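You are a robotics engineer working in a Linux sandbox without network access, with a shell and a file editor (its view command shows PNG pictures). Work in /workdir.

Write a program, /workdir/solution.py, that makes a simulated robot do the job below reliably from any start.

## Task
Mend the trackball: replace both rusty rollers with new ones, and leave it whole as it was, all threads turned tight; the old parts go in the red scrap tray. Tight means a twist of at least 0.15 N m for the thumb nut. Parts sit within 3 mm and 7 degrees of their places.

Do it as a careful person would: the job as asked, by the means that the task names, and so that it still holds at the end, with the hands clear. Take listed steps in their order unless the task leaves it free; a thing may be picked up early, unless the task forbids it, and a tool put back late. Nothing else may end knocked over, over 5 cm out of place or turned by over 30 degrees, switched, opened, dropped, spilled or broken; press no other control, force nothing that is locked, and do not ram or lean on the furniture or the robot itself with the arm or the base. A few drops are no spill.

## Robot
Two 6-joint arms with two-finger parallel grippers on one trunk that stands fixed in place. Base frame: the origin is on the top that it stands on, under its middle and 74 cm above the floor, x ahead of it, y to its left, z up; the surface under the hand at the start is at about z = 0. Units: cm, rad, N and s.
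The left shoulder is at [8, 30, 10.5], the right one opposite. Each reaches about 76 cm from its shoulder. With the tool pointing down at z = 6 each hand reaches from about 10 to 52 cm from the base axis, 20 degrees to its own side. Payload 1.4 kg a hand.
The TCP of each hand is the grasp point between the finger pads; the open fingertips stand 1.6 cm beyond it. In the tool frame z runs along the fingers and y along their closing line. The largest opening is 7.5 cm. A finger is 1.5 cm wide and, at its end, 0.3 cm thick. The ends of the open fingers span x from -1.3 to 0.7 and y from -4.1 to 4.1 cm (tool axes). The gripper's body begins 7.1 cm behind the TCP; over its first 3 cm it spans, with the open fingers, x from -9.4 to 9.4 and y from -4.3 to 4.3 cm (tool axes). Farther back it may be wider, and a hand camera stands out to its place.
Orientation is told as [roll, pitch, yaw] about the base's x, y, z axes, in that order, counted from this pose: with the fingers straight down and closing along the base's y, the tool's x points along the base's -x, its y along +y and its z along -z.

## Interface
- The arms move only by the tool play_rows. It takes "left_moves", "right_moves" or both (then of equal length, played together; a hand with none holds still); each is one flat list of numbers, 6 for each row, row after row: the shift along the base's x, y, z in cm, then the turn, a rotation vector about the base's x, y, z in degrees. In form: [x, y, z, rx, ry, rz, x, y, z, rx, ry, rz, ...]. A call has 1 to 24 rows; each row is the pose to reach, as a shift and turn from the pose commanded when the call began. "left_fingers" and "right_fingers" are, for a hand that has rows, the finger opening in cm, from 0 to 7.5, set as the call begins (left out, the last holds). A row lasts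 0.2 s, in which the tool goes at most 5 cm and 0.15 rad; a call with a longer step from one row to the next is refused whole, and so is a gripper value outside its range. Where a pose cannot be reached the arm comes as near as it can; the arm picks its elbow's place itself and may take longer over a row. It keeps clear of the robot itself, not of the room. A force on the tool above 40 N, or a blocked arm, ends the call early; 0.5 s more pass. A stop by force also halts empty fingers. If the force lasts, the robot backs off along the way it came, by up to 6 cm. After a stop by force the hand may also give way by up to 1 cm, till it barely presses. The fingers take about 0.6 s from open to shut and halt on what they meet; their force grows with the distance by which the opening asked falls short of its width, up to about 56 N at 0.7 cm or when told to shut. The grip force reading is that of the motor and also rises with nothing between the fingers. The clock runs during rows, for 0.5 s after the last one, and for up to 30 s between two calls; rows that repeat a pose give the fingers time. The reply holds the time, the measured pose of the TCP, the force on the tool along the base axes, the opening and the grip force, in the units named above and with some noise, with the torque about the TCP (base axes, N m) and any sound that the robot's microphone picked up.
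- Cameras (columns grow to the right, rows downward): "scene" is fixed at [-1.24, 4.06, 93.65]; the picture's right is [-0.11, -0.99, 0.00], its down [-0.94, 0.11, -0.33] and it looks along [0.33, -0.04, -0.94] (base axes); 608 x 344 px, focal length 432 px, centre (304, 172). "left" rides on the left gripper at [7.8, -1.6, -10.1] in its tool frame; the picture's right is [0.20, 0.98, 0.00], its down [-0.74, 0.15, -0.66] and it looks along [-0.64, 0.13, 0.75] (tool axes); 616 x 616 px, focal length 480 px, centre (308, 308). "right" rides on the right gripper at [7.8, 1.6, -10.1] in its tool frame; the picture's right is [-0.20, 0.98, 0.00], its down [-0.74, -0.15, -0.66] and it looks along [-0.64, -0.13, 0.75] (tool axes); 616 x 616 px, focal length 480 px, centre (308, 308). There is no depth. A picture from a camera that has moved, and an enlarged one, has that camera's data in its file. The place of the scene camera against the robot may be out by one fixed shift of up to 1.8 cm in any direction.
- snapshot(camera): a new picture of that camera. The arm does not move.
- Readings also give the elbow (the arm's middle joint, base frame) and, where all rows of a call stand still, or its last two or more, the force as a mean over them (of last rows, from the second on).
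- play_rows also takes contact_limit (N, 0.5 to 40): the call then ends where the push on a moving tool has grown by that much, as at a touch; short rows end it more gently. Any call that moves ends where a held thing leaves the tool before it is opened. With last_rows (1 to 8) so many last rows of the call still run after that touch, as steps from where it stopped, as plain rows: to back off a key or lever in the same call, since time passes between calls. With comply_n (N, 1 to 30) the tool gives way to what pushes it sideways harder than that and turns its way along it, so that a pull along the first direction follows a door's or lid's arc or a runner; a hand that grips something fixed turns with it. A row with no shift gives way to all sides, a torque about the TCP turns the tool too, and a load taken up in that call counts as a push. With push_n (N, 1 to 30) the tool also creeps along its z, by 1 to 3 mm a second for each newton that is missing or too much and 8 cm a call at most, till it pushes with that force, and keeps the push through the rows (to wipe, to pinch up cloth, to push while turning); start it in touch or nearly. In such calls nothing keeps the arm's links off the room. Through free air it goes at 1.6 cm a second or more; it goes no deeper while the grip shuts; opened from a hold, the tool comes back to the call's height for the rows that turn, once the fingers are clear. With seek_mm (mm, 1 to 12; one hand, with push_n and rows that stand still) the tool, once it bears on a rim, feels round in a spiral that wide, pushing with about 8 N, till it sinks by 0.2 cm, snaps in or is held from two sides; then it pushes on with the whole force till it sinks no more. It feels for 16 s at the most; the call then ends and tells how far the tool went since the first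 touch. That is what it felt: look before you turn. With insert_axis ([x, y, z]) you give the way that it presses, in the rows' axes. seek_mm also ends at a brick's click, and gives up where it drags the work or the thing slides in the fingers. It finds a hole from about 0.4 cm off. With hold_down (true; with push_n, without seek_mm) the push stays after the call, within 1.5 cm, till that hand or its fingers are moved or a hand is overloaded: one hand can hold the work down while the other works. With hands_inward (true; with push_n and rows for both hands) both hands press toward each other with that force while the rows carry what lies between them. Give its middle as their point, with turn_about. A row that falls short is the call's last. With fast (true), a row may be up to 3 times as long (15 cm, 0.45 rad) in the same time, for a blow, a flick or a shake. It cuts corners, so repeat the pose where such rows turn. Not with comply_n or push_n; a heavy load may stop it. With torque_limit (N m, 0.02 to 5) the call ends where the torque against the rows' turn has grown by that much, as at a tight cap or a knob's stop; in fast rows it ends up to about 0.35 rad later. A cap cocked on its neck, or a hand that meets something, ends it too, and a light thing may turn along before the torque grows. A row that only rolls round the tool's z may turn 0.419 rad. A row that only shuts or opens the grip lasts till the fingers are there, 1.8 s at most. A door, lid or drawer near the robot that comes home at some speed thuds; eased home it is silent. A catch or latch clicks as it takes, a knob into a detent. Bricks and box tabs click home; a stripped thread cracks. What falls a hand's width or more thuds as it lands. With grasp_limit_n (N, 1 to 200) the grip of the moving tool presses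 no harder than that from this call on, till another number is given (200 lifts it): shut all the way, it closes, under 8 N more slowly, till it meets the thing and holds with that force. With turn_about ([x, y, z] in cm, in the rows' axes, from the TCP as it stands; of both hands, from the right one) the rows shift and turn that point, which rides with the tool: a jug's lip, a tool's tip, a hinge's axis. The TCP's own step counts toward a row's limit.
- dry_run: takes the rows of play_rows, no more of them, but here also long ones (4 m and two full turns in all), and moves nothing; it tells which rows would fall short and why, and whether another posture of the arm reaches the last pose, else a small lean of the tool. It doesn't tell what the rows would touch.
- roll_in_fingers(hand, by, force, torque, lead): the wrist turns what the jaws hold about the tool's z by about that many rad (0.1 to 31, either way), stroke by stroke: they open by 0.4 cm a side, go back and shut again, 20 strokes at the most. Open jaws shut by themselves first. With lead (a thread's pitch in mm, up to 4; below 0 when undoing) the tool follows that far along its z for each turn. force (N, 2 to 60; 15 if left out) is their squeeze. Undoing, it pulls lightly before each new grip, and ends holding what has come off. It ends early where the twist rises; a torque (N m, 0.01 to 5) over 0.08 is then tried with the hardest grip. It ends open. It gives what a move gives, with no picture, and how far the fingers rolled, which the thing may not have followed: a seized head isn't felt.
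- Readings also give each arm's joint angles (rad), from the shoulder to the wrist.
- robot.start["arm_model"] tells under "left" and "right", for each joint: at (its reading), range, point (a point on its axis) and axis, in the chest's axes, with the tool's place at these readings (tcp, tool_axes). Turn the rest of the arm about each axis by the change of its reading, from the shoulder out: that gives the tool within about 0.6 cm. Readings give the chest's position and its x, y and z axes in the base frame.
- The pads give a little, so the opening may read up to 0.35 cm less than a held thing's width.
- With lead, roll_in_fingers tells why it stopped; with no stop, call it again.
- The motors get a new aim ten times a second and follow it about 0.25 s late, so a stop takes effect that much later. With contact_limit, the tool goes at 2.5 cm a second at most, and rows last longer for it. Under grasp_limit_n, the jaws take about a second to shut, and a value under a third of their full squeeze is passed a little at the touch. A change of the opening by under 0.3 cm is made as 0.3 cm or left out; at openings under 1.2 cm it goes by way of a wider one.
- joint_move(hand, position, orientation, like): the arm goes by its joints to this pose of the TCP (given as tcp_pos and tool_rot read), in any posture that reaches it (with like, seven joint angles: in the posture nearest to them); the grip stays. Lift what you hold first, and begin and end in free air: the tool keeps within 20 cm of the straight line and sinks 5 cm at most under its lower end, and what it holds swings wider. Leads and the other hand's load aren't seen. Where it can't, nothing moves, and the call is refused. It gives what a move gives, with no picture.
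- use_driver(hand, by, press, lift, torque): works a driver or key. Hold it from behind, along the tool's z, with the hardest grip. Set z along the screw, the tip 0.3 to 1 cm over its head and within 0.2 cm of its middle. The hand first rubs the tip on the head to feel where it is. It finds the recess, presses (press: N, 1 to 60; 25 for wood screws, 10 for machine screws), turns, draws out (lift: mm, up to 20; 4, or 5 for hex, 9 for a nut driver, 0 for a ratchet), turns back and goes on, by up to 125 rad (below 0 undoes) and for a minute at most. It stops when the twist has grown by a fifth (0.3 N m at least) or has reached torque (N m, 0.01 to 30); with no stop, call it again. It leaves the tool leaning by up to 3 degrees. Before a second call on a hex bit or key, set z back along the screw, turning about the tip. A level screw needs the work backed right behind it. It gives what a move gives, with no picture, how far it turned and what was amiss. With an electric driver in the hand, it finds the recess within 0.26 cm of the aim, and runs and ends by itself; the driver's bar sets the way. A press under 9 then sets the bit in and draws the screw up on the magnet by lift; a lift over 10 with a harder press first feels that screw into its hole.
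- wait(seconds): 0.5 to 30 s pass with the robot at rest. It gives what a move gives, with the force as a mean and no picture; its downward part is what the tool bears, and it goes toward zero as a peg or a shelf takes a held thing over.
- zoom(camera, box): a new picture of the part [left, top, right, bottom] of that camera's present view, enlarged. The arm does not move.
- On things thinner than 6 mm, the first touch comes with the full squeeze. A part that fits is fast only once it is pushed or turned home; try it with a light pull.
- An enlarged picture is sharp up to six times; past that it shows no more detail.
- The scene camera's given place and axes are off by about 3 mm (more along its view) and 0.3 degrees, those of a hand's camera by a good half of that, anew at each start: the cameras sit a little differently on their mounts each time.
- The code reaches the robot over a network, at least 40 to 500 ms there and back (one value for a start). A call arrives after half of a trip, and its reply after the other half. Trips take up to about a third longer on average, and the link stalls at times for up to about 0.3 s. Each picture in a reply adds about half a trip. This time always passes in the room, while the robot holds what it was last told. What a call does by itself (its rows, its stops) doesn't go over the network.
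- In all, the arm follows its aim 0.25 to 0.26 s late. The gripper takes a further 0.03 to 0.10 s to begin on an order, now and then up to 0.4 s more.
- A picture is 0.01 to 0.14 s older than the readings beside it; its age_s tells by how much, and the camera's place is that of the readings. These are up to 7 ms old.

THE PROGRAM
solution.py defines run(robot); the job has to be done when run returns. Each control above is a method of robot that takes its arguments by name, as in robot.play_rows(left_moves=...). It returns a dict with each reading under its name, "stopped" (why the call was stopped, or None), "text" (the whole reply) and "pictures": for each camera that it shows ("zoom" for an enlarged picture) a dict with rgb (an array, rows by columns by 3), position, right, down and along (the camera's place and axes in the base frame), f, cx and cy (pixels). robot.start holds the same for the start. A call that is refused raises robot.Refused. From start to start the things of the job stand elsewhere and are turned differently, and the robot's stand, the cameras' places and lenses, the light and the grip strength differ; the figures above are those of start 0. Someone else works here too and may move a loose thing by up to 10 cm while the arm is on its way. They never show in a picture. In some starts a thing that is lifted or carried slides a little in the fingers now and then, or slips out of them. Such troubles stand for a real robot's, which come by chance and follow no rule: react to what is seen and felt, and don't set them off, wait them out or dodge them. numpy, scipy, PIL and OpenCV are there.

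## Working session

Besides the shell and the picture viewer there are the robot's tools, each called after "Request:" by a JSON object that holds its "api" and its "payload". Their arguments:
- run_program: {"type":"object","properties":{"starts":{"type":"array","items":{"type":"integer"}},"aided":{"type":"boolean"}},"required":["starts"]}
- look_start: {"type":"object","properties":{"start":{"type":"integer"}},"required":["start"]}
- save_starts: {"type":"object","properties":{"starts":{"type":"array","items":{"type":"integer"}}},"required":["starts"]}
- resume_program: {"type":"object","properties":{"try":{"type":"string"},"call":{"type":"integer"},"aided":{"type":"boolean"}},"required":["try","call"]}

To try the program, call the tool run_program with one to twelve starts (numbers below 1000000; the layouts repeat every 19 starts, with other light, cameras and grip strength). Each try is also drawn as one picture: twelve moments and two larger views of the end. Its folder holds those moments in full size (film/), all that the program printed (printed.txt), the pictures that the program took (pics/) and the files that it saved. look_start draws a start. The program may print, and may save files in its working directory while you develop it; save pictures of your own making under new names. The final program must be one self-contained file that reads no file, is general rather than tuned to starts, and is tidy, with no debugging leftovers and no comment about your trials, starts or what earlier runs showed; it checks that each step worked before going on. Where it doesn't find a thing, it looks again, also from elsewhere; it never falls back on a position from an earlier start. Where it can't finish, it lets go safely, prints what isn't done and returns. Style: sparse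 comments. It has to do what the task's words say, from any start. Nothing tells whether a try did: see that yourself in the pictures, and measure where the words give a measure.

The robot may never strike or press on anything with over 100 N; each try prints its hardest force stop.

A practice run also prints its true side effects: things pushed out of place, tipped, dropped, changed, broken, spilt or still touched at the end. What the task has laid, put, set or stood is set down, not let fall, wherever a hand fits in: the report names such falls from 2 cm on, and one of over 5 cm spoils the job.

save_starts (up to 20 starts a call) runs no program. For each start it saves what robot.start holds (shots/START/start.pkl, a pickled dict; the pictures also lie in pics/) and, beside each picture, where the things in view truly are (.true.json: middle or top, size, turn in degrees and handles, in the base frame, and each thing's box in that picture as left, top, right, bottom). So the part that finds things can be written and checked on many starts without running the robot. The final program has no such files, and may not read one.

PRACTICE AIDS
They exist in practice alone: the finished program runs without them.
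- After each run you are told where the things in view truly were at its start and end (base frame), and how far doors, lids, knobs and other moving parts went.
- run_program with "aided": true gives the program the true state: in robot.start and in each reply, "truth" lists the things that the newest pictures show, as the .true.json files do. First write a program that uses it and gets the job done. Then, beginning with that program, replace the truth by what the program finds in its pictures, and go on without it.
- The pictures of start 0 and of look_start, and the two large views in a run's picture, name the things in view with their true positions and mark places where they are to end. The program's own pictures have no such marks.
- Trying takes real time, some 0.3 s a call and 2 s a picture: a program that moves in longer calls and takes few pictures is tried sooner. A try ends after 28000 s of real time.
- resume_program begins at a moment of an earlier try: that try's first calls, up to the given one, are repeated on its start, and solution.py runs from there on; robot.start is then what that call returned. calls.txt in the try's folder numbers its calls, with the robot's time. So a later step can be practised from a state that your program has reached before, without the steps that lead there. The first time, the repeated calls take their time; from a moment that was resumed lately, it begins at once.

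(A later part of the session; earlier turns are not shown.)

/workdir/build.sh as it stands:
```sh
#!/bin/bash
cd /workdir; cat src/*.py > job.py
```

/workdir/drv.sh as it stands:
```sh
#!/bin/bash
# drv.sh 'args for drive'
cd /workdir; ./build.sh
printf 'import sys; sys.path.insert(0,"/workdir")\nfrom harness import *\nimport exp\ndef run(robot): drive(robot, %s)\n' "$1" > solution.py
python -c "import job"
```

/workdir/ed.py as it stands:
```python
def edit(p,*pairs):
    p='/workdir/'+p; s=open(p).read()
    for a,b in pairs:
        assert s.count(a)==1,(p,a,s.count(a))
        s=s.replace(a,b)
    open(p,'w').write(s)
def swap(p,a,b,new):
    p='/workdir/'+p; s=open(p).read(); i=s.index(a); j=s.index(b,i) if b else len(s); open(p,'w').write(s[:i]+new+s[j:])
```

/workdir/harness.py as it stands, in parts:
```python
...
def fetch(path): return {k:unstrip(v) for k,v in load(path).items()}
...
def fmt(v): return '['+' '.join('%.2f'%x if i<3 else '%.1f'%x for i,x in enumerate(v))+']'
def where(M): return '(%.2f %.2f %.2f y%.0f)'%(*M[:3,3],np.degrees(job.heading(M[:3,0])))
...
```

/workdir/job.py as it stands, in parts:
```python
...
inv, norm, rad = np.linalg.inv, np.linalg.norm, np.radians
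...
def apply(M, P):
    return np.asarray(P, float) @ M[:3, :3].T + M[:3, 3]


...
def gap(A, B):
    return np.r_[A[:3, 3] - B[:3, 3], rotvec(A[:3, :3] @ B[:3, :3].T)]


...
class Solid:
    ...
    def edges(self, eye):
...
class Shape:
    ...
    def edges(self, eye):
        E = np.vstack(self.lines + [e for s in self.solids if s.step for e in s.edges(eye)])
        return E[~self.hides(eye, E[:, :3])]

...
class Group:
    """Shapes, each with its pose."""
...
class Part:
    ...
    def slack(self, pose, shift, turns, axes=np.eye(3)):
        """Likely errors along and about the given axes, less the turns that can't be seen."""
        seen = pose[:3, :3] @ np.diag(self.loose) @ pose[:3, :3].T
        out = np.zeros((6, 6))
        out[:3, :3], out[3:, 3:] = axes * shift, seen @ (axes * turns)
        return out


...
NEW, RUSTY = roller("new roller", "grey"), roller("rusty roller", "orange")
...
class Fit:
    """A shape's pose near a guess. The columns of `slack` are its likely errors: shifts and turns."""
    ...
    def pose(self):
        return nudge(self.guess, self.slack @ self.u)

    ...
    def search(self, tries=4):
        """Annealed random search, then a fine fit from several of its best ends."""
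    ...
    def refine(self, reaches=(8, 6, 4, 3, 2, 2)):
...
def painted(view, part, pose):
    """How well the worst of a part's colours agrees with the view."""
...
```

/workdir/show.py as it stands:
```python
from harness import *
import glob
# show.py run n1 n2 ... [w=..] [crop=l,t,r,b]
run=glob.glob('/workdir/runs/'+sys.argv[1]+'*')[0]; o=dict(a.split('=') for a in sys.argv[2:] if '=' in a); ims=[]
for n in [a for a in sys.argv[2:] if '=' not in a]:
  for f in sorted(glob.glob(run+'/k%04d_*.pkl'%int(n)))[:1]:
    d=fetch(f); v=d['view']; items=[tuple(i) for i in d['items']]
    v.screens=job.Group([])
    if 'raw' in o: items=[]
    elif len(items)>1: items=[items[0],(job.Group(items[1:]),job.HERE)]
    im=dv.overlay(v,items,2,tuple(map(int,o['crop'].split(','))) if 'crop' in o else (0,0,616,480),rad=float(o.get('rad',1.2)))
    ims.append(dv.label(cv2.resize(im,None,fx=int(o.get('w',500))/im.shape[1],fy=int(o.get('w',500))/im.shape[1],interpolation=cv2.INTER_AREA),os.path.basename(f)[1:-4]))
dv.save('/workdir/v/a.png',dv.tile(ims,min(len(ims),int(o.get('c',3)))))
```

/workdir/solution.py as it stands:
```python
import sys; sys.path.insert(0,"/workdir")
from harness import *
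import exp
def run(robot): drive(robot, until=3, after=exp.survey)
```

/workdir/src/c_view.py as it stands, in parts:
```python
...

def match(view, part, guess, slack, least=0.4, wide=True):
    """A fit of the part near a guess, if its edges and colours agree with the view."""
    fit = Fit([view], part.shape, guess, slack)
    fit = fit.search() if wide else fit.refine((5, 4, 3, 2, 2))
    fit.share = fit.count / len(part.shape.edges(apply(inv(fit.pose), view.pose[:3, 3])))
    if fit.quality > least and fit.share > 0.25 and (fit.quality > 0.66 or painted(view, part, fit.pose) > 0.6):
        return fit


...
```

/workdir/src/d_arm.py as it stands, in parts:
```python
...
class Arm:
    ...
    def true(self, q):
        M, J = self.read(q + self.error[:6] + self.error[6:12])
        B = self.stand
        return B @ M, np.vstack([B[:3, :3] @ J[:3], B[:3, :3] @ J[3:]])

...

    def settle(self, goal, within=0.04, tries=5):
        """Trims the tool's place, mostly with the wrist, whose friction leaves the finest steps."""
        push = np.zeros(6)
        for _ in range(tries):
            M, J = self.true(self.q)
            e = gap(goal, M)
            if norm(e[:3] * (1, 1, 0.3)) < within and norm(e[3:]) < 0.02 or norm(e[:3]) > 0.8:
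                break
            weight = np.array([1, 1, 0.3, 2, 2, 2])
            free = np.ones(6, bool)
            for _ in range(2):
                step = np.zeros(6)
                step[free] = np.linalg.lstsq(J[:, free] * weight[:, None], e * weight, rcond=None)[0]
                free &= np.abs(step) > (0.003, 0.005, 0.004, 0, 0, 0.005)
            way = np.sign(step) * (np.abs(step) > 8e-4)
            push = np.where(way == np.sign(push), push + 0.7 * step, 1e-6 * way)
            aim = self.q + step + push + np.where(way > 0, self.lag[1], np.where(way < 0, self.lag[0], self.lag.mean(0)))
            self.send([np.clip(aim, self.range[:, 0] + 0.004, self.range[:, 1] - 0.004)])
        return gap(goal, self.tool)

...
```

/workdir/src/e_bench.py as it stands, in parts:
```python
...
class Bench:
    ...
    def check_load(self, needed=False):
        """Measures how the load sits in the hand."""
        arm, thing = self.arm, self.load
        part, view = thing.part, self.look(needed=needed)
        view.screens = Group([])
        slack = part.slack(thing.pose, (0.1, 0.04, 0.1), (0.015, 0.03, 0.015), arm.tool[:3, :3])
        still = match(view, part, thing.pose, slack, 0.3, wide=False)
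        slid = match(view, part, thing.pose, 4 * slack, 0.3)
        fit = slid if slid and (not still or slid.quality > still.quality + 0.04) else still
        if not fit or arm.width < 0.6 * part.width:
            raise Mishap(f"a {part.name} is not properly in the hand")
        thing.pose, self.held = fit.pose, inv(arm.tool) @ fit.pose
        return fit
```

```bash
cd /workdir; python - <<'E'
from harness import *
from job import *
d=fetch('runs/021_start38/k0532_load.pkl'); v=d['view']; M=d['items'][0][1]
v.screens=Group([])
sl=NEW.slack(M,(0.1,0.1,0.1),(0.015,0.03,0.015))
for s,w in ((1,False),(4,True)):
    f=Fit([v],NEW.shape,M,s*sl); f=f.search() if w else f.refine((5,4,3,2,2))
    print(f.quality,f.count,len(NEW.shape.edges(apply(inv(f.pose),v.pose[:3,3]))),painted(v,NEW,f.pose),fmt(gap(f.pose,M)*D))
E
python show.py 021_start38 532 416 529 w=600
```

```text
0.7297036809772841 144 238 0.4166666666666667 [0.00 0.08 0.03 0.0 0.0 -0.1]
0.7312277751616049 143 238 0.5 [0.01 0.09 0.02 0.1 0.0 -0.3]
```

View /workdir/v/a.png

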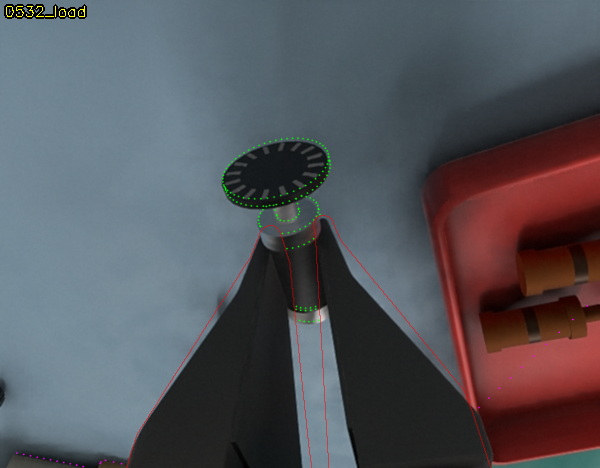

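```bash
cd /workdir; python - <<'E'
from ed import *
edit('src/c_view.py',
('''def match(view, part, guess, slack, least=0.4, wide=True):
    """A fit of the part near a guess, if its edges and colours agree with the view."""''','''def match(view, part, guess, slack, least=0.4, sure=0.66, wide=True):
    """A fit of the part near a guess, if its edges agree with the view and, unless they are sure, its colours."""'''),
('(fit.quality > 0.66 or','(fit.quality > sure or'))
edit('src/e_bench.py',
('slack, 0.3, wide=False)','slack, 0.3, 0.48, wide=False)'),
('4 * slack, 0.3)','4 * slack, 0.3, 0.55)'))
edit('src/d_arm.py',
('within=0.04, tries=5):','within=0.04, tries=10):'),
('''        for _ in range(tries):
            M, J = self.true(self.q)
            e = gap(goal, M)
            if norm(e[:3] * (1, 1, 0.3)) < within and norm(e[3:]) < 0.02 or norm(e[:3]) > 0.8:
''','''        for count in range(tries):
            M, J = self.true(self.q)
            e = gap(goal, M)
            if norm(e[:3] * (1, 1, 0.3)) < within + 0.001 * count ** 2 and norm(e[3:]) < 0.02 or norm(e[:3]) > 1.2:
'''))
E
./drv.sh ""; cat solution.py
```

```text
import sys; sys.path.insert(0,"/workdir")
from harness import *
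import exp
def run(robot): drive(robot, )
```

```bash
cd /workdir; python - <<'E'
from ed import *
edit('src/d_arm.py',
('push = np.where(way == np.sign(push), push + 0.7 * step, 1e-6 * way)','push = np.clip(np.where(way == np.sign(push), push + 0.7 * step, 1e-6 * way), -0.025, 0.025)'))
E
./drv.sh ""; (while true; do free -m | awk '/Mem/{print $3}' >> /tmp/mem.txt; sleep 30; done) > /dev/null 2>&1 &
echo ok
```

```text
ok
```

Request:
{"api": "run_program", "payload": {"starts": [59,61,65,66,67,68,69,70,73,75]}}

```text
start 59: the program ran to its end; ended at 1212 s after 727 calls; force stops 0; side effects: none; picture: runs/028_start59/film.png
truly, at the start (base frame, cm): new roller middle [41.2, 2.3, 2.4], turned 99.0 degrees; new roller middle [9.3, -5.4, 1.1], turned -143.0 degrees; ball middle [31.3, 7.6, 4.9], turned -90.0 degrees; trackball cover middle [31.3, 7.6, 5.7], turned -90.0 degrees; thumb nut middle [26.3, 12.6, 6.9], turned -90.0 degrees; thumb nut middle [36.3, 2.6, 6.9], turned -90.0 degrees; red scrap tray top [39.8, -15.4, 1.8], turned 90.0 degrees; scrap tray middle [39.8, -15.4, 2.7], turned -90.0 degrees; trackball base middle [31.3, 7.6, 4.2], turned -90.0 degrees; trackball project board middle [31.3, 7.6, 1.6], turned -90.0 degrees; trackball leaflet middle [56.8, 6.5, 13.3], turned -91.0 degrees; monitor plug middle [30.1, 55.3, 0.6], turned -90.0 degrees; monitor plug middle [30.1, 59.5, 0.6], turned -90.0 degrees; patch lead middle [20.5, 57.5, 0.3]; phono plug middle [29.8, 62.3, 0.6], turned -90.0 degrees; phono plug middle [29.8, 66.5, 0.6], turned -90.0 degrees
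truly, at the end (base frame, cm): new roller middle [34.6, 6.9, 3.6], turned -90.0 degrees; ball middle [31.3, 7.6, 4.9], turned -46.0 degrees; trackball cover middle [31.3, 7.6, 5.7], turned -90.0 degrees; thumb nut middle [26.3, 12.6, 6.9], turned 68.0 degrees; thumb nut middle [36.3, 2.6, 6.9], turned -55.0 degrees; rusty roller middle [39.9, -18.5, 2.9], turned 180.0 degrees; rusty roller middle [40.0, -14.2, 2.9], turned -179.0 degrees; red scrap tray top [39.8, -15.4, 1.8], turned 90.0 degrees; scrap tray middle [39.8, -15.4, 2.7], turned -90.0 degrees; monitor plug middle [30.1, 55.3, 0.6], turned -90.0 degrees; patch lead middle [20.5, 57.5, 0.3]; trackball base middle [31.3, 7.6, 4.2], turned -90.0 degrees; trackball project board middle [31.3, 7.6, 1.6], turned -90.0 degrees; monitor plug middle [30.1, 59.5, 0.6], turned -90.0 degrees; phono plug middle [29.8, 62.3, 0.6], turned -90.0 degrees; patch lead middle [20.5, 64.4, 0.3]
#568 Mishap: the hand was stopped on its way down
#578 Mishap: the hand was stopped on its way down
end step 19 calls 727 sim 1212 wall 1830 cpu 96

start 61: the program ran to its end; ended at 1013 s after 703 calls; force stops 0; side effects: none; picture: runs/028_start61/film.png
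truly, at the start (base frame, cm): new roller middle [17.3, -8.7, 2.4], turned -104.0 degrees; new roller middle [29.4, -2.6, 2.4], turned -148.0 degrees; ball middle [31.3, 7.6, 4.9], turned -90.0 degrees; trackball cover middle [31.3, 7.6, 5.7], turned -90.0 degrees; thumb nut middle [26.3, 12.6, 6.9], turned -90.0 degrees; thumb nut middle [36.3, 2.6, 6.9], turned -90.0 degrees; red scrap tray top [38.2, -14.6, 1.8], turned 99.0 degrees; scrap tray middle [38.2, -14.6, 2.7], turned -81.0 degrees; trackball base middle [31.3, 7.6, 4.2], turned -90.0 degrees; trackball project board middle [31.3, 7.6, 1.6], turned -90.0 degrees; trackball leaflet middle [57.0, 8.5, 13.3], turned -90.0 degrees; monitor plug middle [30.1, 55.3, 0.6], turned -90.0 degrees; monitor plug middle [30.1, 59.5, 0.6], turned -90.0 degrees; patch lead middle [20.5, 57.5, 0.3]; phono plug middle [29.8, 62.3, 0.6], turned -90.0 degrees; phono plug middle [29.8, 66.5, 0.6], turned -90.0 degrees
truly, at the end (base frame, cm): new roller middle [34.6, 6.9, 3.6], turned -90.0 degrees; new roller middle [30.6, 11.0, 3.6], turned 179.0 degrees; ball middle [31.3, 7.6, 4.9], turned -88.0 degrees; trackball cover middle [31.2, 7.6, 5.7], turned -90.0 degrees; thumb nut middle [26.3, 12.6, 6.9], turned 63.0 degrees; thumb nut middle [36.2, 2.5, 6.9], turned 111.0 degrees; rusty roller middle [38.6, -17.6, 2.9], turned -171.0 degrees; rusty roller middle [38.0, -12.2, 2.9], turned -169.0 degrees; red scrap tray top [38.2, -14.6, 1.8], turned 99.0 degrees; scrap tray middle [38.2, -14.6, 2.7], turned -81.0 degrees; monitor plug middle [30.1, 55.3, 0.6], turned -90.0 degrees; trackball base middle [31.3, 7.6, 4.2], turned -90.0 degrees; patch lead middle [20.5, 57.5, 0.3]; trackball project board middle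 [31.3, 7.6, 1.6], turned -90.0 degrees; monitor plug middle [30.1, 59.5, 0.6], turned -90.0 degrees; phono plug middle [29.8, 62.3, 0.6], turned -90.0 degrees
end step 19 calls 703 sim 1013 wall 1650 cpu 91

start 65: the program ran to its end; ended at 939 s after 699 calls; force stops 0; side effects: none; picture: runs/028_start65/film.png
truly, at the start (base frame, cm): new roller middle [18.4, -20.9, 2.4], turned -141.0 degrees; new roller middle [18.3, 6.4, 2.4], turned -130.0 degrees; ball middle [31.3, 7.6, 4.9], turned -90.0 degrees; trackball cover middle [31.3, 7.6, 5.7], turned -90.0 degrees; thumb nut middle [26.3, 12.6, 6.9], turned -90.0 degrees; thumb nut middle [36.3, 2.6, 6.9], turned -90.0 degrees; red scrap tray top [38.0, -13.7, 1.8], turned 101.0 degrees; scrap tray middle [38.0, -13.7, 2.7], turned -79.0 degrees; trackball base middle [31.3, 7.6, 4.2], turned -90.0 degrees; trackball project board middle [31.3, 7.6, 1.6], turned -90.0 degrees; trackball leaflet middle [57.1, 4.4, 13.3], turned -90.0 degrees
truly, at the end (base frame, cm): new roller middle [30.6, 10.9, 3.6], turned 180.0 degrees; new roller middle [34.6, 6.8, 3.6], turned -90.0 degrees; ball middle [31.3, 7.6, 4.9], turned -46.0 degrees; trackball cover middle [31.2, 7.6, 5.7], turned -90.0 degrees; thumb nut middle [26.3, 12.6, 6.9], turned 63.0 degrees; thumb nut middle [36.3, 2.5, 6.9], turned 66.0 degrees; rusty roller middle [38.5, -16.8, 2.9], turned -169.0 degrees; rusty roller middle [37.5, -10.9, 2.9], turned -169.0 degrees; red scrap tray top [38.0, -13.7, 1.8], turned 101.0 degrees; scrap tray middle [38.0, -13.7, 2.7], turned -79.0 degrees; trackball base middle [31.3, 7.6, 4.2], turned -90.0 degrees; trackball project board middle [31.3, 7.6, 1.6], turned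 -90.0 degrees; trackball leaflet middle [57.1, 4.4, 13.3], turned -90.0 degrees
end step 19 calls 699 sim 939 wall 1587 cpu 91

start 66: the program ran to its end; ended at 1058 s after 704 calls; force stops 0; side effects: none; picture: runs/028_start66/film.png
truly, at the start (base frame, cm): new roller middle [24.2, -10.1, 2.5], turned -133.0 degrees; new roller middle [17.2, 11.8, 2.2], turned -162.0 degrees; ball middle [31.3, 7.6, 4.9], turned -90.0 degrees; trackball cover middle [31.3, 7.6, 5.7], turned -90.0 degrees; thumb nut middle [26.3, 12.6, 6.9], turned -90.0 degrees; thumb nut middle [36.3, 2.6, 6.9], turned -90.0 degrees; red scrap tray top [39.8, -15.4, 1.8], turned 90.0 degrees; scrap tray middle [39.8, -15.4, 2.7], turned -90.0 degrees; trackball base middle [31.3, 7.6, 4.2], turned -90.0 degrees; trackball project board middle [31.3, 7.6, 1.6], turned -90.0 degrees; trackball leaflet middle [56.3, 7.6, 13.3], turned -90.0 degrees; patch lead middle [20.5, 57.5, 0.3]; patch lead middle [20.5, 64.4, 0.3]
truly, at the end (base frame, cm): ball middle [31.3, 7.7, 4.9], turned -90.0 degrees; trackball cover middle [31.2, 7.7, 5.7], turned -90.0 degrees; thumb nut middle [26.3, 12.6, 6.9], turned 78.0 degrees; thumb nut middle [36.3, 2.6, 6.9], turned 87.0 degrees; rusty roller middle [38.5, -18.7, 2.9], turned -91.0 degrees; rusty roller middle [39.9, -12.8, 2.9], turned -180.0 degrees; red scrap tray top [39.8, -15.4, 1.8], turned 90.0 degrees; scrap tray middle [39.8, -15.4, 2.7], turned -90.0 degrees; monitor plug middle [30.1, 55.3, 0.6], turned -90.0 degrees; patch lead middle [20.5, 57.5, 0.3]; trackball base middle [31.3, 7.6, 4.2], turned -90.0 degrees; trackball project board middle [31.3, 7.6, 1.6], turned -90.0 degrees; trackball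 leaflet middle [56.3, 7.6, 13.3], turned -90.0 degrees
end step 19 calls 704 sim 1058 wall 1621 cpu 92

start 67: the program ran to its end; ended at 1040 s after 748 calls; force stops 0; side effects: none; picture: runs/028_start67/film.png
truly, at the start (base frame, cm): new roller middle [22.5, 6.1, 2.3], turned -23.0 degrees; new roller middle [16.0, -12.2, 1.1], turned -127.0 degrees; ball middle [36.3, 7.6, 4.9], turned -90.0 degrees; trackball cover middle [36.3, 7.6, 5.7], turned -90.0 degrees; thumb nut middle [31.3, 12.6, 6.9], turned -90.0 degrees; thumb nut middle [41.3, 2.6, 6.9], turned -90.0 degrees; red scrap tray top [44.8, -15.4, 1.8], turned 90.0 degrees; scrap tray middle [44.8, -15.4, 2.7], turned -90.0 degrees; trackball base middle [36.3, 7.6, 4.2], turned -90.0 degrees; trackball project board middle [36.3, 7.6, 1.6], turned -90.0 degrees; monitor plug middle [35.1, 55.3, 0.6], turned -90.0 degrees; trackball leaflet middle [61.3, 7.6, 13.3], turned -90.0 degrees; monitor plug middle [35.1, 59.5, 0.6], turned -90.0 degrees; patch lead middle [25.5, 57.5, 0.3]; phono plug middle [34.8, 62.3, 0.6], turned -90.0 degrees; phono plug middle [34.8, 66.5, 0.6], turned -90.0 degrees
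truly, at the end (base frame, cm): new roller middle [35.7, 11.0, 3.6], turned -180.0 degrees; new roller middle [39.7, 6.9, 3.6], turned -90.0 degrees; ball middle [36.4, 7.7, 4.9], turned -47.0 degrees; trackball cover middle [36.4, 7.6, 5.7], turned -90.0 degrees; thumb nut middle [31.3, 12.6, 6.9], turned 58.0 degrees; thumb nut middle [41.3, 2.7, 6.9], turned 36.0 degrees; rusty roller middle [44.9, -18.4, 2.9], turned 179.0 degrees; rusty roller middle [44.9, -12.6, 2.9], turned 178.0 degrees; red scrap tray top [44.8, -15.4, 1.8], turned 90.0 degrees; monitor plug middle [35.1, 55.3, 0.6], turned -90.0 degrees; patch lead middle [25.5, 57.5, 0.3]; scrap tray middle [44.8, -15.4, 2.7], turned -90.0 degrees; trackball base middle [36.3, 7.6, 4.2], turned -90.0 degrees; trackball project board middle [36.3, 7.6, 1.6], turned -90.0 degrees; monitor plug middle [35.1, 59.5, 0.6], turned -90.0 degrees; phono plug middle [34.8, 62.3, 0.6], turned -90.0 degrees
end step 19 calls 748 sim 1040 wall 1886 cpu 91

start 68: the program ran to its end; ended at 1331 s after 715 calls; force stops 0; side effects: none; picture: runs/028_start68/film.png
truly, at the start (base frame, cm): new roller middle [30.8, 9.2, 2.4], turned 80.0 degrees; new roller middle [20.1, -15.6, 1.8], turned 132.0 degrees; ball middle [36.3, -2.4, 4.9], turned -90.0 degrees; trackball cover middle [36.3, -2.4, 5.7], turned -90.0 degrees; thumb nut middle [31.3, 2.6, 6.9], turned -90.0 degrees; thumb nut middle [41.3, -7.4, 6.9], turned -90.0 degrees; red scrap tray top [44.8, -25.4, 1.8], turned 90.0 degrees; scrap tray middle [44.8, -25.4, 2.7], turned -90.0 degrees; monitor plug middle [35.1, 45.3, 0.6], turned -90.0 degrees; monitor plug middle [35.1, 49.5, 0.6], turned -90.0 degrees; patch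 lead middle [25.5, 47.5, 0.3]; phono plug middle [34.8, 52.3, 0.6], turned -90.0 degrees; trackball base middle [36.3, -2.4, 4.2], turned -90.0 degrees; phono plug middle [34.8, 56.5, 0.6], turned -90.0 degrees; trackball project board middle [36.3, -2.4, 1.6], turned -90.0 degrees; patch lead middle [25.5, 54.4, 0.3]
truly, at the end (base frame, cm): new roller middle [35.6, 1.0, 3.6], turned 180.0 degrees; ball middle [36.3, -2.4, 4.9], turned -89.0 degrees; trackball cover middle [36.3, -2.4, 5.7], turned -91.0 degrees; thumb nut middle [31.3, 2.6, 6.9], turned 91.0 degrees; thumb nut middle [41.2, -7.4, 6.9], turned 77.0 degrees; rusty roller middle [44.9, -28.8, 2.9], turned -178.0 degrees; rusty roller middle [44.8, -22.9, 2.9], turned -178.0 degrees; red scrap tray top [44.8, -25.5, 1.8], turned 90.0 degrees; patch lead middle [25.5, 47.5, 0.3]; monitor plug middle [35.1, 45.3, 0.6], turned -90.0 degrees; monitor plug middle [35.1, 49.5, 0.6], turned -90.0 degrees; scrap tray middle [44.8, -25.5, 2.7], turned -90.0 degrees; patch lead middle [25.5, 54.4, 0.3]; phono plug middle [34.8, 52.3, 0.6], turned -90.0 degrees; phono plug middle [34.8, 56.5, 0.6], turned -90.0 degrees; trackball base middle [36.3, -2.4, 4.2], turned -90.0 degrees
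end step 19 calls 715 sim 1331 wall 2122 cpu 95

start 69: the program ran to its end; ended at 1156 s after 735 calls; force stops 0; side effects: none; picture: runs/028_start69/film.png
truly, at the start (base frame, cm): new roller middle [20.1, -13.6, 1.8], turned -136.0 degrees; new roller middle [30.4, -27.1, 2.4], turned 155.0 degrees; ball middle [36.3, 2.6, 4.9], turned -90.0 degrees; trackball cover middle [36.3, 2.6, 5.7], turned -90.0 degrees; thumb nut middle [31.3, 7.6, 6.9], turned -90.0 degrees; thumb nut middle [41.3, -2.4, 6.9], turned -90.0 degrees; red scrap tray top [42.1, -15.5, 1.8], turned -80.0 degrees; scrap tray middle [42.1, -15.5, 2.7], turned 100.0 degrees; trackball base middle [36.3, 2.6, 4.2], turned -90.0 degrees; trackball project board middle [36.3, 2.6, 1.6], turned -90.0 degrees; trackball leaflet middle [61.3, 2.6, 13.3], turned -90.0 degrees
truly, at the end (base frame, cm): new roller middle [39.6, 2.0, 3.6], turned -90.0 degrees; ball middle [36.3, 2.7, 4.9], turned -92.0 degrees; trackball cover middle [36.3, 2.7, 5.7], turned -90.0 degrees; thumb nut middle [31.3, 7.7, 6.9], turned 29.0 degrees; thumb nut middle [41.3, -2.4, 7.4], turned 67.0 degrees; rusty roller middle [42.6, -18.6, 2.9], turned -170.0 degrees; rusty roller middle [41.6, -12.1, 2.9], turned -174.0 degrees; red scrap tray top [42.1, -15.5, 1.8], turned -80.0 degrees; scrap tray middle [42.1, -15.5, 2.7], turned 100.0 degrees; trackball base middle [36.3, 2.6, 4.2], turned -90.0 degrees; trackball project board middle [36.3, 2.6, 1.6], turned -90.0 degrees
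#305 Mishap: the hand was stopped on its way down
#694 Mishap: the hand was stopped on its way down
#700 Mishap: the hand was stopped on its way down
#705 Mishap: the hand was stopped on its way down
#710 Mishap: the hand was stopped on its way down
#716 Mishap: the hand was stopped on its way down
#721 Mishap: the hand was stopped on its way down
#727 Mishap: the hand was stopped on its way down
#734 Mishap: the hand was stopped on its way down
GAVE UP turning the nuts on tight
end step 17 calls 735 sim 1155 wall 1715 cpu 111

start 70: the program ran to its end; ended at 1045 s after 736 calls; force stops 0; side effects: none; picture: runs/028_start70/film.png
truly, at the start (base frame, cm): new roller middle [19.4, -7.4, 1.7], turned -138.0 degrees; new roller middle [24.2, -17.9, 2.4], turned -14.0 degrees; ball middle [36.3, 7.6, 4.9], turned -90.0 degrees; trackball cover middle [36.3, 7.6, 5.7], turned -90.0 degrees; thumb nut middle [31.3, 12.6, 6.9], turned -90.0 degrees; thumb nut middle [41.3, 2.6, 6.9], turned -90.0 degrees; red scrap tray top [44.8, -15.4, 1.8], turned 90.0 degrees; scrap tray middle [44.8, -15.4, 2.7], turned -90.0 degrees; trackball base middle [36.3, 7.6, 4.2], turned -90.0 degrees; trackball project board middle [36.3, 7.6, 1.6], turned -90.0 degrees; trackball leaflet middle [61.3, 7.6, 13.3], turned -90.0 degrees; patch lead middle [25.5, 57.5, 0.3]; phono plug middle [34.8, 62.3, 0.6], turned -90.0 degrees; phono plug middle [34.8, 66.5, 0.6], turned -90.0 degrees; patch lead middle [25.5, 64.4, 0.3]
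truly, at the end (base frame, cm): new roller middle [39.6, 6.8, 3.6], turned -91.0 degrees; ball middle [36.3, 7.6, 4.9], turned -90.0 degrees; trackball cover middle [36.3, 7.6, 5.7], turned -92.0 degrees; thumb nut middle [31.4, 12.7, 6.9], turned 74.0 degrees; thumb nut middle [41.2, 2.5, 6.9], turned 22.0 degrees; rusty roller middle [44.7, -18.6, 2.9], turned -178.0 degrees; rusty roller middle [44.9, -12.7, 2.9], turned -178.0 degrees; red scrap tray top [44.8, -15.4, 1.8], turned 90.0 degrees; patch lead middle [25.5, 57.5, 0.3]; scrap tray middle [44.8, -15.4, 2.7], turned -90.0 degrees; trackball base middle [36.3, 7.6, 4.2], turned -91.0 degrees; trackball project board middle [36.3, 7.6, 1.6], turned -90.0 degrees; monitor plug middle [35.1, 59.5, 0.6], turned -90.0 degrees; phono plug middle [34.8, 62.3, 0.6], turned -90.0 degrees; patch lead middle [25.5, 64.4, 0.3]; phono plug middle [34.8, 66.5, 0.6], turned -90.0 degrees
#310 Mishap: a new roller is not where it was
end step 19 calls 736 sim 1045 wall 1774 cpu 122

start 73: the program ran to its end; ended at 1039 s after 769 calls; force stops 0; side effects: none; picture: runs/028_start73/film.png
truly, at the start (base frame, cm): new roller middle [19.8, -6.8, 1.8], turned 150.0 degrees; new roller middle [32.2, -28.9, 2.4], turned -41.0 degrees; ball middle [36.3, -2.4, 4.9], turned -90.0 degrees; trackball cover middle [36.3, -2.4, 5.7], turned -90.0 degrees; thumb nut middle [31.3, 2.6, 6.9], turned -90.0 degrees; thumb nut middle [41.3, -7.4, 6.9], turned -90.0 degrees; red scrap tray top [43.9, -24.8, 1.8], turned -77.0 degrees; scrap tray middle [43.9, -24.8, 2.7], turned 103.0 degrees; trackball base middle [36.3, -2.4, 4.2], turned -90.0 degrees; trackball project board middle [36.3,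 -2.4, 1.6], turned -90.0 degrees; trackball leaflet middle [62.2, -2.0, 13.3], turned -90.0 degrees
truly, at the end (base frame, cm): ball middle [36.3, -2.4, 4.9], turned -105.0 degrees; trackball cover middle [36.3, -2.4, 5.7], turned -91.0 degrees; thumb nut middle [31.3, 2.6, 6.9], turned 92.0 degrees; thumb nut middle [41.2, -7.5, 6.9], turned 36.0 degrees; rusty roller middle [43.2, -22.2, 2.9], turned -167.0 degrees; rusty roller middle [44.4, -27.2, 2.9], turned -170.0 degrees; red scrap tray top [43.9, -24.8, 1.8], turned -77.0 degrees; scrap tray middle [43.9, -24.8, 2.7], turned 103.0 degrees; trackball base middle [36.3, -2.4, 4.2], turned -91.0 degrees; trackball project board middle [36.3, -2.4, 1.6], turned -90.0 degrees
end step 19 calls 769 sim 1039 wall 1789 cpu 97

start 75: the program ran to its end; ended at 1280 s after 864 calls; force stops 0; side effects: none; picture: runs/028_start75/film.png
truly, at the start (base frame, cm): new roller middle [17.6, 7.0, 2.2], turned 168.0 degrees; new roller middle [32.4, -3.0, 2.4], turned -4.0 degrees; ball middle [31.3, 7.6, 4.9], turned -90.0 degrees; trackball cover middle [31.3, 7.6, 5.7], turned -90.0 degrees; thumb nut middle [26.3, 12.6, 6.9], turned -90.0 degrees; thumb nut middle [36.3, 2.6, 6.9], turned -90.0 degrees; red scrap tray top [29.8, -21.6, 1.8], turned 179.0 degrees; scrap tray middle [29.8, -21.6, 2.7], turned -1.0 degrees; trackball base middle [31.3, 7.6, 4.2], turned -90.0 degrees; trackball project board middle [31.3, 7.6, 1.6], turned -90.0 degrees; trackball leaflet middle [56.7, 9.8, 13.3], turned -91.0 degrees; monitor plug middle [30.1, 55.3, 0.6], turned -90.0 degrees; monitor plug middle [30.1, 59.5, 0.6], turned -90.0 degrees; patch lead middle [20.5, 57.5, 0.3]
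truly, at the end (base frame, cm): new roller middle [34.7, 6.9, 3.6], turned -90.0 degrees; new roller middle [30.6, 11.0, 3.6], turned 180.0 degrees; ball middle [31.4, 7.6, 4.9], turned -89.0 degrees; trackball cover middle [31.4, 7.7, 5.7], turned -90.0 degrees; thumb nut middle [36.3, 2.6, 6.9], turned 155.0 degrees; rusty roller middle [32.8, -23.2, 2.9], turned 179.0 degrees; rusty roller middle [26.7, -19.6, 2.8], turned 176.0 degrees; red scrap tray top [29.8, -21.6, 1.8], turned 179.0 degrees; scrap tray middle [29.8, -21.6, 2.7], turned -1.0 degrees; monitor plug middle [30.1, 55.3, 0.6], turned -90.0 degrees; patch lead middle [20.5, 57.5, 0.3]; trackball base middle [31.4, 7.6, 4.2], turned -90.0 degrees; trackball project board middle [31.3, 7.6, 1.6], turned -90.0 degrees; monitor plug middle [30.1, 59.5, 0.6], turned -90.0 degrees; trackball leaflet middle [56.7, 9.8, 13.3], turned -91.0 degrees
#295 Mishap: the arm was stopped on its way
#326 Mishap: the hand was stopped on its way down
end step 19 calls 864 sim 1280 wall 2097 cpu 126
```

```bash
cd /workdir; sort -n /tmp/mem.txt | tail -1; pkill -f "sleep 30"; for s in 59 61 65 66 67 68 69 70 73 75; do echo == $s; grep -B2 "twist_home" runs/028_start$s/trace.txt | grep -v '!!' | cut -c1-330 | sed 's/F\[.*//' ; done
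```

```text
2477
== 59
#545    grip (0,) (-5.02 4.71 8.19 y66 l0) 
#547    wind -3.48 [0.05 -0.05 0.02 -0.2 0.3 0.5] 
#550    twist_home False [0.05, 0.07, 0.09] (-4.73 5.09 8.16 y-147 l0) 
--
#555    wind -1.01 [0.08 -0.11 0.04 0.0 0.6 142.4] 
#560    twist_home True [0.18, 0.29, 0.37, 0.51, 0.55] (-5.15 4.95 8.16 y-10 l0) 
--
#683    grip (0,) (4.97 -5.25 8.33 y65 l0) 
#685    wind -3.49 [-0.12 -0.29 0.01 -0.5 0.2 0.6] 
#688    twist_home False [0.09, 0.07, 0.1] (5.23 -4.98 8.21 y-147 l1) 
--
#695    wind -2.31 [-0.04 -0.22 -0.14 -0.4 0.1 68.8] 
#705    twist_home False [0.11, 0.1, 0.1, 0.13, 0.2, 0.17, 0.12, 0.13, 0.12, 0.12] (5.04 -5.04 8.07 y-111 l0) 
--
#712    wind -1.62 [0.07 -0.25 -0.02 -0.3 0.1 108.2] 
#717    twist_home True [0.33, 0.37, 0.37, 0.45, 0.54] (4.77 -5.10 8.09 y-46 l0) 
== 61
#532    grip (0,) (-5.10 4.77 8.18 y70 l0) 
#534    wind -3.50 [0.01 -0.08 -0.05 -0.3 -0.1 0.2] 
#537    twist_home False [0.09, 0.07, 0.11] (-4.77 5.13 8.15 y-145 l0) 
--
#540    grip (0,) (-5.10 4.76 8.22 y69 l0) 
#542    wind -3.50 [0.06 -0.03 0.02 -0.1 -0.2 -0.2] 
#545    twist_home False [0.05, 0.06, 0.07] (-4.78 5.16 8.13 y-145 l0) 
--
#549    grip (0,) (-5.07 4.79 8.18 y69 l0) 
#551    wind -3.49 [-0.02 -0.09 0.04 -0.3 0.1 0.3] 
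#554    twist_home False [0.05, 0.08, 0.09] (-4.85 5.08 8.11 y-144 l0) 
--
#559    wind -0.65 [0.07 0.01 0.10 0.1 0.3 162.9] 
#568    twist_home True [0.21, 0.12, 0.04, 0.22, 0.27, 0.34, 0.36, 0.46, 0.45] (-4.96 4.95 8.16 y-5 l1) 
--
#664    grip (0,) (4.92 -5.27 8.22 y68 l3) 
#666    wind -3.49 [-0.07 -0.12 -0.00 0.2 0.1 1.3] 
#670    twist_home False [0.1, 0.13, 0.08, 0.15] (5.22 -4.92 8.13 y-149 l3) 
--
#675    grip (0,) (4.90 -5.33 8.18 y68 l3) 
#677    wind -3.49 [-0.04 -0.06 0.05 0.3 -0.1 0.9] 
#680    twist_home False [0.08, 0.06, 0.1] (5.25 -4.81 8.15 y-145 l3) 
--
#687    wind -0.80 [-0.10 -0.13 0.10 0.1 0.2 154.6] 
#693    twist_home True [0.2, 0.26, 0.29, 0.4, 0.42, 0.49] (4.65 -5.11 8.17 y-2 l3) 
== 65
#506    grip (0,) (-5.13 4.66 8.20 y66 l0) 
#508    wind -3.49 [0.17 0.11 0.00 0.3 -0.1 0.3] 
#511    twist_home False [0.08, 0.1, 0.1] (-4.70 5.16 8.17 y-148 l0) 
--
#515    grip (0,) (-5.08 4.77 8.27 y65 l0) 
#517    wind -3.49 [0.09 -0.01 0.11 -0.4 -0.1 0.3] 
#520    twist_home False [0.09, 0.05, 0.09] (-4.75 5.09 8.25 y-148 l0) 
--
#526    grip (0,) (-5.13 4.63 8.10 y66 l0) 
#528    wind -3.49 [0.17 0.09 0.01 0.1 -0.4 0.2] 
#531    twist_home False [0.09, 0.03, 0.1] (-4.71 5.15 8.09 y-148 l0) 
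--
#537    wind -0.67 [0.03 -0.01 0.05 0.6 0.4 162.2] 
#545    twist_home True [0.17, 0.1, 0.16, 0.25, 0.29, 0.33, 0.48, 0.51] (-5.16 4.96 8.08 y-6 l0) 
--
#648    wind -2.89 [-0.07 -0.04 -0.17 -0.3 -0.2 34.9] 
#654    twist_home False [0.11, 0.1, 0.12, 0.12, 0.11, 0.08] (5.06 -4.96 8.09 y-126 l0) 
--
#660    grip (0,) (4.90 -5.29 8.20 y66 l1) 
#662    wind -3.48 [-0.10 -0.16 -0.02 -0.1 0.1 2.0] 
#666    twist_home False [0.11, 0.09, 0.05, 0.09] (5.15 -4.96 8.11 y-150 l0) 
--
#672    grip (0,) (4.82 -5.31 8.30 y66 l0) 
#674    wind -3.48 [-0.10 -0.18 0.12 -0.2 0.4 1.9] 
#678    twist_home False [0.08, 0.09, 0.07, 0.09] (5.17 -4.96 8.18 y-150 l0) 
--
#684    wind -0.94 [-0.16 -0.16 0.02 0.7 0.2 148.2] 
#689    twist_home True [0.29, 0.31, 0.31, 0.4, 0.52] (4.60 -5.09 8.03 y-7 l0) 
== 66
#561    grip (0,) (-5.07 4.86 8.28 y69 l0) 
#563    wind -3.49 [-0.11 -0.30 0.12 -0.9 0.3 0.1] 
#566    twist_home False [0.13, 0.09, 0.11] (-4.94 4.96 8.28 y-144 l1) 
--
#571    wind -0.33 [0.05 -0.01 0.07 -0.0 -0.1 -178.3] 
#575    twist_home True [0.29, 0.41, 0.45, 0.51] (-5.08 4.83 8.21 y36 l0) 
--
#679    grip (0,) (4.90 -5.35 8.24 y68 l0) 
#681    wind -3.49 [-0.05 -0.20 0.05 -0.3 0.2 0.8] 
#684    twist_home False [0.13, 0.1, 0.08] (5.06 -5.11 8.20 y-145 l0) 
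--
#689    wind -0.70 [0.06 -0.13 0.05 0.4 0.3 160.5] 
#694    twist_home True [0.3, 0.33, 0.32, 0.45, 0.51] (4.83 -5.17 8.19 y8 l0) 
== 67
#545    grip (0,) (-5.07 4.86 8.25 y75 l0) 
#547    wind -3.49 [-0.15 -0.38 0.02 -1.0 0.5 0.5] 
#550    twist_home False [0.08, 0.06, 0.12] (-4.92 4.95 8.20 y-139 l1) 
--
#555    grip (0,) (-5.10 4.78 8.27 y75 l0) 
#557    wind -3.50 [-0.07 -0.29 0.08 -0.8 0.2 0.2] 
#560    twist_home False [0.08, 0.08, 0.11] (-4.92 4.88 8.19 y-139 l1) 
--
#564    grip (0,) (-5.11 4.81 8.15 y75 l0) 
#566    wind -3.50 [-0.13 -0.34 0.02 -0.8 0.3 0.2] 
#569    twist_home False [0.14, 0.02, 0.09] (-4.90 4.97 8.08 y-139 l1) 
--
#572    grip (0,) (-5.10 4.72 8.15 y74 l0) 
#574    wind -3.49 [-0.00 -0.20 0.11 -0.6 -0.0 0.2] 
#577    twist_home False [0.11, 0.11, 0.09] (-4.84 4.98 8.13 y-139 l0) 
--
#583    wind -0.92 [0.05 -0.09 0.08 0.3 0.8 147.9] 
#591    twist_home True [0.26, 0.22, 0.15, 0.34, 0.32, 0.35, 0.45, 0.55] (-5.16 4.89 8.07 y-11 l0) 
--
#667    grip (0,) (4.94 -5.32 8.11 y72 l6) 
#669    wind -3.49 [-0.12 -0.21 -0.05 -0.5 0.4 0.8] 
#672    twist_home False [0.09, 0.13, 0.12] (5.20 -4.91 8.14 y-141 l6) 
--
#678    grip (0,) (4.96 -5.32 8.28 y71 l6) 
#680    wind -3.49 [-0.13 -0.28 0.16 -0.5 0.3 0.5] 
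#683    twist_home False [0.08, 0.16, 0.07] (5.17 -4.96 8.28 y-142 l6) 
--
#690    wind -1.66 [-0.00 -0.23 0.01 -0.1 0.1 106.0] 
#716    twist_home False [0.12, 0.1, 0.16, 0.2, 0.17, 0.17, 0.17, 0.14, 0.15, 0.16, 0.18, 0.2, 0.2, 0.21, 0.19, 0.17, 0.19, 0.21, 0.17, 0.16, 0.21, 0.19, 0.17, 0.16, 0.19, 0.19] (5.15 -4.96 8.13 y-140 l6) 
--
#719    grip (0,) (5.00 -5.29 8.19 y72 l6) 
#721    wind -3.50 [-0.06 -0.18 0.13 -0.1 0.1 1.0] 
#724    twist_home False [0.1, 0.08, 0.1] (5.25 -4.94 8.15 y-141 l6) 
--
#730    wind -1.40 [-0.12 -0.17 0.08 0.1 0.8 120.6] 
#738    twist_home True [0.24, 0.28, 0.32, 0.26, 0.28, 0.38, 0.32, 0.39] (4.74 -5.04 8.11 y-43 l6) 
== 68
#539    grip (0,) (-5.17 4.81 8.43 y61 l0) 
#541    wind -3.50 [0.03 0.09 0.23 -0.2 -0.2 0.2] 
#544    twist_home False [0.08, 0.05, 0.08] (-4.77 5.17 8.34 y-153 l0) 
--
#548    grip (0,) (-5.16 4.76 8.33 y61 l0) 
#550    wind -3.49 [0.02 0.07 0.16 -0.4 -0.0 0.6] 
#553    twist_home False [0.11, 0.11, 0.06] (-4.78 5.16 8.27 y-152 l0) 
--
#560    wind -0.69 [-0.24 -0.05 0.01 1.2 0.2 160.8] 
#565    twist_home True [0.25, 0.34, 0.36, 0.45, 0.4] (-5.41 4.98 8.06 y2 l1) 
--
#657    wind -2.15 [-0.00 -0.20 -0.17 -0.4 0.3 77.7] 
#677    twist_home False [0.2, 0.15, 0.14, 0.16, 0.2, 0.17, 0.13, 0.16, 0.19, 0.21, 0.15, 0.12, 0.16, 0.16, 0.11, 0.15, 0.09, 0.19, 0.1, 0.08] (4.85 -4.80 7.99 y-71 l3) 
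--
#681    grip (0,) (5.23 -5.12 8.06 y143 l3) 
#683    wind -3.49 [0.13 -0.16 -0.11 -0.6 -0.1 1.3] 
#687    twist_home False [0.07, 0.1, 0.07, 0.08] (5.05 -4.92 7.96 y-75 l3) 
--
#690    grip (0,) (5.28 -5.16 8.09 y143 l3) 
#692    wind -3.51 [0.12 -0.14 -0.06 -0.4 -0.2 0.7] 
#695    twist_home False [0.08, 0.09, 0.06] (4.99 -4.79 7.94 y-71 l3) 
--
#699    wind -0.46 [0.16 -0.09 0.05 -0.2 0.1 175.4] 
#706    twist_home True [0.16, 0.14, 0.2, 0.36, 0.41, 0.48, 0.57] (5.15 -5.30 8.05 y89 l3) 
== 69
#592    grip (0,) (-5.18 4.71 8.25 y69 l0) 
#594    wind -3.50 [-0.12 -0.26 0.04 -0.5 0.4 0.2] 
#597    twist_home False [0.12, 0.14, 0.11] (-4.81 5.02 8.22 y-145 l0) 
--
#602    grip (0,) (-5.08 4.76 8.26 y69 l0) 
#604    wind -3.49 [-0.13 -0.24 0.08 -0.4 0.4 0.0] 
#607    twist_home False [0.04, 0.09, 0.09] (-4.92 4.91 8.23 y-145 l0) 
--
#611    grip (0,) (-5.14 4.66 8.24 y69 l0) 
#613    wind -3.49 [-0.06 -0.17 0.11 -0.3 0.3 0.4] 
#616    twist_home False [0.07, 0.08, 0.07] (-4.81 5.01 8.20 y-144 l0) 
--
#623    wind -0.83 [-0.04 -0.14 -0.06 0.9 0.3 152.6] 
#637    twist_home True [0.2, 0.24, 0.22, 0.17, 0.18, 0.28, 0.27, 0.19, 0.28, 0.27, 0.32, 0.34, 0.35, 0.39] (-5.33 5.04 8.01 y-39 l0) 
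== 70
#567    grip (0,) (-5.06 4.77 8.49 y75 l0) 
#569    wind -3.49 [-0.04 -0.15 0.19 -0.4 0.1 0.5] 
#572    twist_home False [0.08, 0.02, 0.05] (-4.87 5.06 8.37 y-138 l0) 
--
#575    grip (0,) (-5.10 4.81 8.19 y75 l0) 
#577    wind -3.49 [-0.11 -0.19 0.03 -0.8 0.4 0.5] 
#580    twist_home False [0.08, 0.1, 0.08] (-4.95 5.01 8.17 y-138 l0) 
--
#585    wind -1.38 [-0.09 -0.09 -0.07 0.4 0.4 121.1] 
#591    twist_home False [0.04, 0.04, 0.06, 0.02, 0.03, 0.06] (-5.29 5.02 8.03 y-31 l0) 
--
#597    wind -2.58 [-0.08 -0.05 0.10 -0.4 0.3 52.6] 
#602    twist_home True [0.33, 0.38, 0.38, 0.5, 0.52] (-5.00 5.19 8.20 y-92 l1) 
--
#684    grip (0,) (4.94 -5.28 8.17 y72 l6) 
#686    wind -3.49 [-0.05 0.13 0.08 0.2 -0.0 0.8] 
#689    twist_home False [0.1, 0.04, 0.1] (5.26 -4.62 8.21 y-141 l6) 
--
#695    grip (0,) (4.96 -5.29 8.20 y72 l6) 
#697    wind -3.49 [-0.01 0.19 0.14 0.4 0.1 0.6] 
#700    twist_home False [0.09, 0.09, 0.09] (5.27 -4.68 8.24 y-141 l6) 
--
#705    grip (0,) (4.98 -5.27 8.18 y72 l6) 
#707    wind -3.49 [-0.07 0.05 0.23 -0.3 0.3 0.9] 
#710    twist_home False [0.06, 0.08, 0.07] (5.15 -4.83 8.23 y-141 l6) 
--
#715    wind -1.37 [-0.12 -0.05 0.06 -0.0 0.8 121.7] 
#726    twist_home True [0.21, 0.36, 0.46, 0.25, 0.27, 0.51, 0.27, 0.33, 0.31, 0.34, 0.39] (4.69 -4.89 8.08 y-55 l6) 
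== 73
#573    grip (0,) (-5.15 4.75 8.39 y61 l0) 
#575    wind -3.49 [0.09 0.04 0.20 -0.2 0.1 0.6] 
#578    twist_home False [0.1, 0.07, 0.06] (-4.71 5.13 8.33 y-152 l0) 
--
#582    grip (0,) (-5.17 4.71 8.12 y61 l0) 
#584    wind -3.48 [0.16 0.13 -0.01 0.1 -0.1 0.8] 
#587    twist_home False [0.09, 0.11, 0.1] (-4.66 5.18 8.13 y-152 l0) 
--
#593    grip (0,) (-5.01 4.92 8.13 y61 l0) 
#595    wind -3.50 [-0.04 -0.05 0.05 -0.3 0.1 0.1] 
#598    twist_home False [0.1, 0.14, 0.05] (-4.86 5.07 8.12 y-153 l0) 
--
#603    wind -0.58 [-0.11 -0.02 -0.04 0.5 -0.0 166.9] 
#611    twist_home True [0.11, 0.12, 0.13, 0.26, 0.36, 0.39, 0.46, 0.46] (-5.32 5.12 8.02 y-5 l0) 
--
#692    wind -0.78 [0.30 0.03 -0.12 -0.6 -0.1 156.0] 
#698    twist_home False [0.13, 0.06, 0.07, 0.04, 0.09, 0.12] (5.25 -5.22 8.09 y70 l6) 
--
#705    wind -1.07 [0.33 0.09 -0.09 -0.3 -0.3 139.4] 
#718    twist_home False [0.1, 0.13, 0.13, 0.14, 0.12, 0.16, 0.14, 0.14, 0.15, 0.12, 0.11, 0.07, 0.12] (5.16 -5.14 8.04 y21 l6) 
--
#724    grip (0,) (5.41 -5.14 8.21 y141 l6) 
#726    wind -3.48 [0.29 -0.14 -0.01 -0.4 -0.2 1.0] 
#729    twist_home False [0.08, 0.08, 0.11] (5.14 -4.76 8.06 y-71 l6) 
--
#736    wind -0.11 [0.36 0.03 0.05 1.1 0.1 -165.6] 
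#742    twist_home False [0.09, 0.07, 0.12, 0.13, 0.1, 0.1] (5.31 -5.23 8.09 y108 l6) 
--
#746    wind -1.17 [0.27 0.02 -0.03 -0.5 -0.1 134.5] 
#760    twist_home True [0.15, 0.17, 0.18, 0.15, 0.22, 0.21, 0.24, 0.25, 0.28, 0.29, 0.34, 0.3, 0.35, 0.4] (5.05 -5.12 8.02 y14 l6) 
== 75
#651    grip (0,) (-5.04 4.81 8.13 y68 l0) 
#653    wind -3.49 [-0.07 -0.09 -0.03 -0.2 0.9 0.7] 
#656    twist_home False [0.1, 0.08, 0.11] (-4.87 5.05 8.12 y-145 l1) 
--
#660    wind -0.29 [0.05 -0.00 -0.07 -0.2 0.5 -175.8] 
#666    twist_home False [0.07, 0.06, 0.07, 0.07, 0.02, 0.06] (-5.28 4.91 8.10 y25 l0) 
--
#671    grip (0,) (-5.11 4.80 8.24 y69 l0) 
#673    wind -3.50 [-0.08 -0.05 0.12 -0.3 0.3 1.1] 
#676    twist_home False [0.07, 0.09, 0.06] (-4.88 5.10 8.20 y-144 l0) 
--
#681    grip (0,) (-5.06 4.86 8.10 y68 l0) 
#683    wind -3.49 [-0.16 -0.14 0.00 -0.5 0.6 1.0] 
#686    twist_home False [0.16, 0.18, 0.22] (-4.98 5.02 8.03 y-143 l1) 
--
#692    wind -0.05 [0.05 -0.05 0.09 0.3 -0.1 -162.1] 
#697    twist_home True [0.28, 0.29, 0.31, 0.44, 0.48] (-5.11 4.85 8.08 y47 l0) 
--
#805    grip (0,) (4.84 -5.25 8.17 y68 l0) 
#807    wind -3.50 [-0.04 0.05 0.06 0.1 0.4 0.8] 
#810    twist_home False [0.06, 0.03, 0.05] (5.18 -4.82 8.22 y-145 l0) 
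--
#814    grip (0,) (4.90 -5.19 8.06 y68 l0) 
#816    wind -3.49 [-0.04 0.04 0.02 0.1 0.3 1.7] 
#820    twist_home False [0.07, 0.07, 0.06, 0.08] (5.17 -4.86 8.10 y-149 l0) 
--
#825    grip (0,) (4.90 -5.22 8.06 y67 l0) 
#827    wind -3.48 [-0.03 0.04 -0.02 0.3 0.3 1.3] 
#831    twist_home False [0.08, 0.06, 0.1, 0.06] (5.19 -4.91 8.03 y-149 l0) 
--
#836    grip (0,) (4.88 -5.18 8.06 y68 l0) 
#838    wind -3.49 [-0.10 -0.03 0.10 0.1 0.4 1.4] 
#842    twist_home False [0.09, 0.1, 0.09, 0.09] (5.17 -4.83 8.10 y-149 l0) 
--
#847    wind -0.73 [-0.13 -0.05 -0.08 -0.0 -0.0 159.9] 
#854    twist_home True [0.13, 0.2, 0.18, 0.36, 0.41, 0.42, 0.49] (4.54 -5.00 7.99 y-3 l1) 
```

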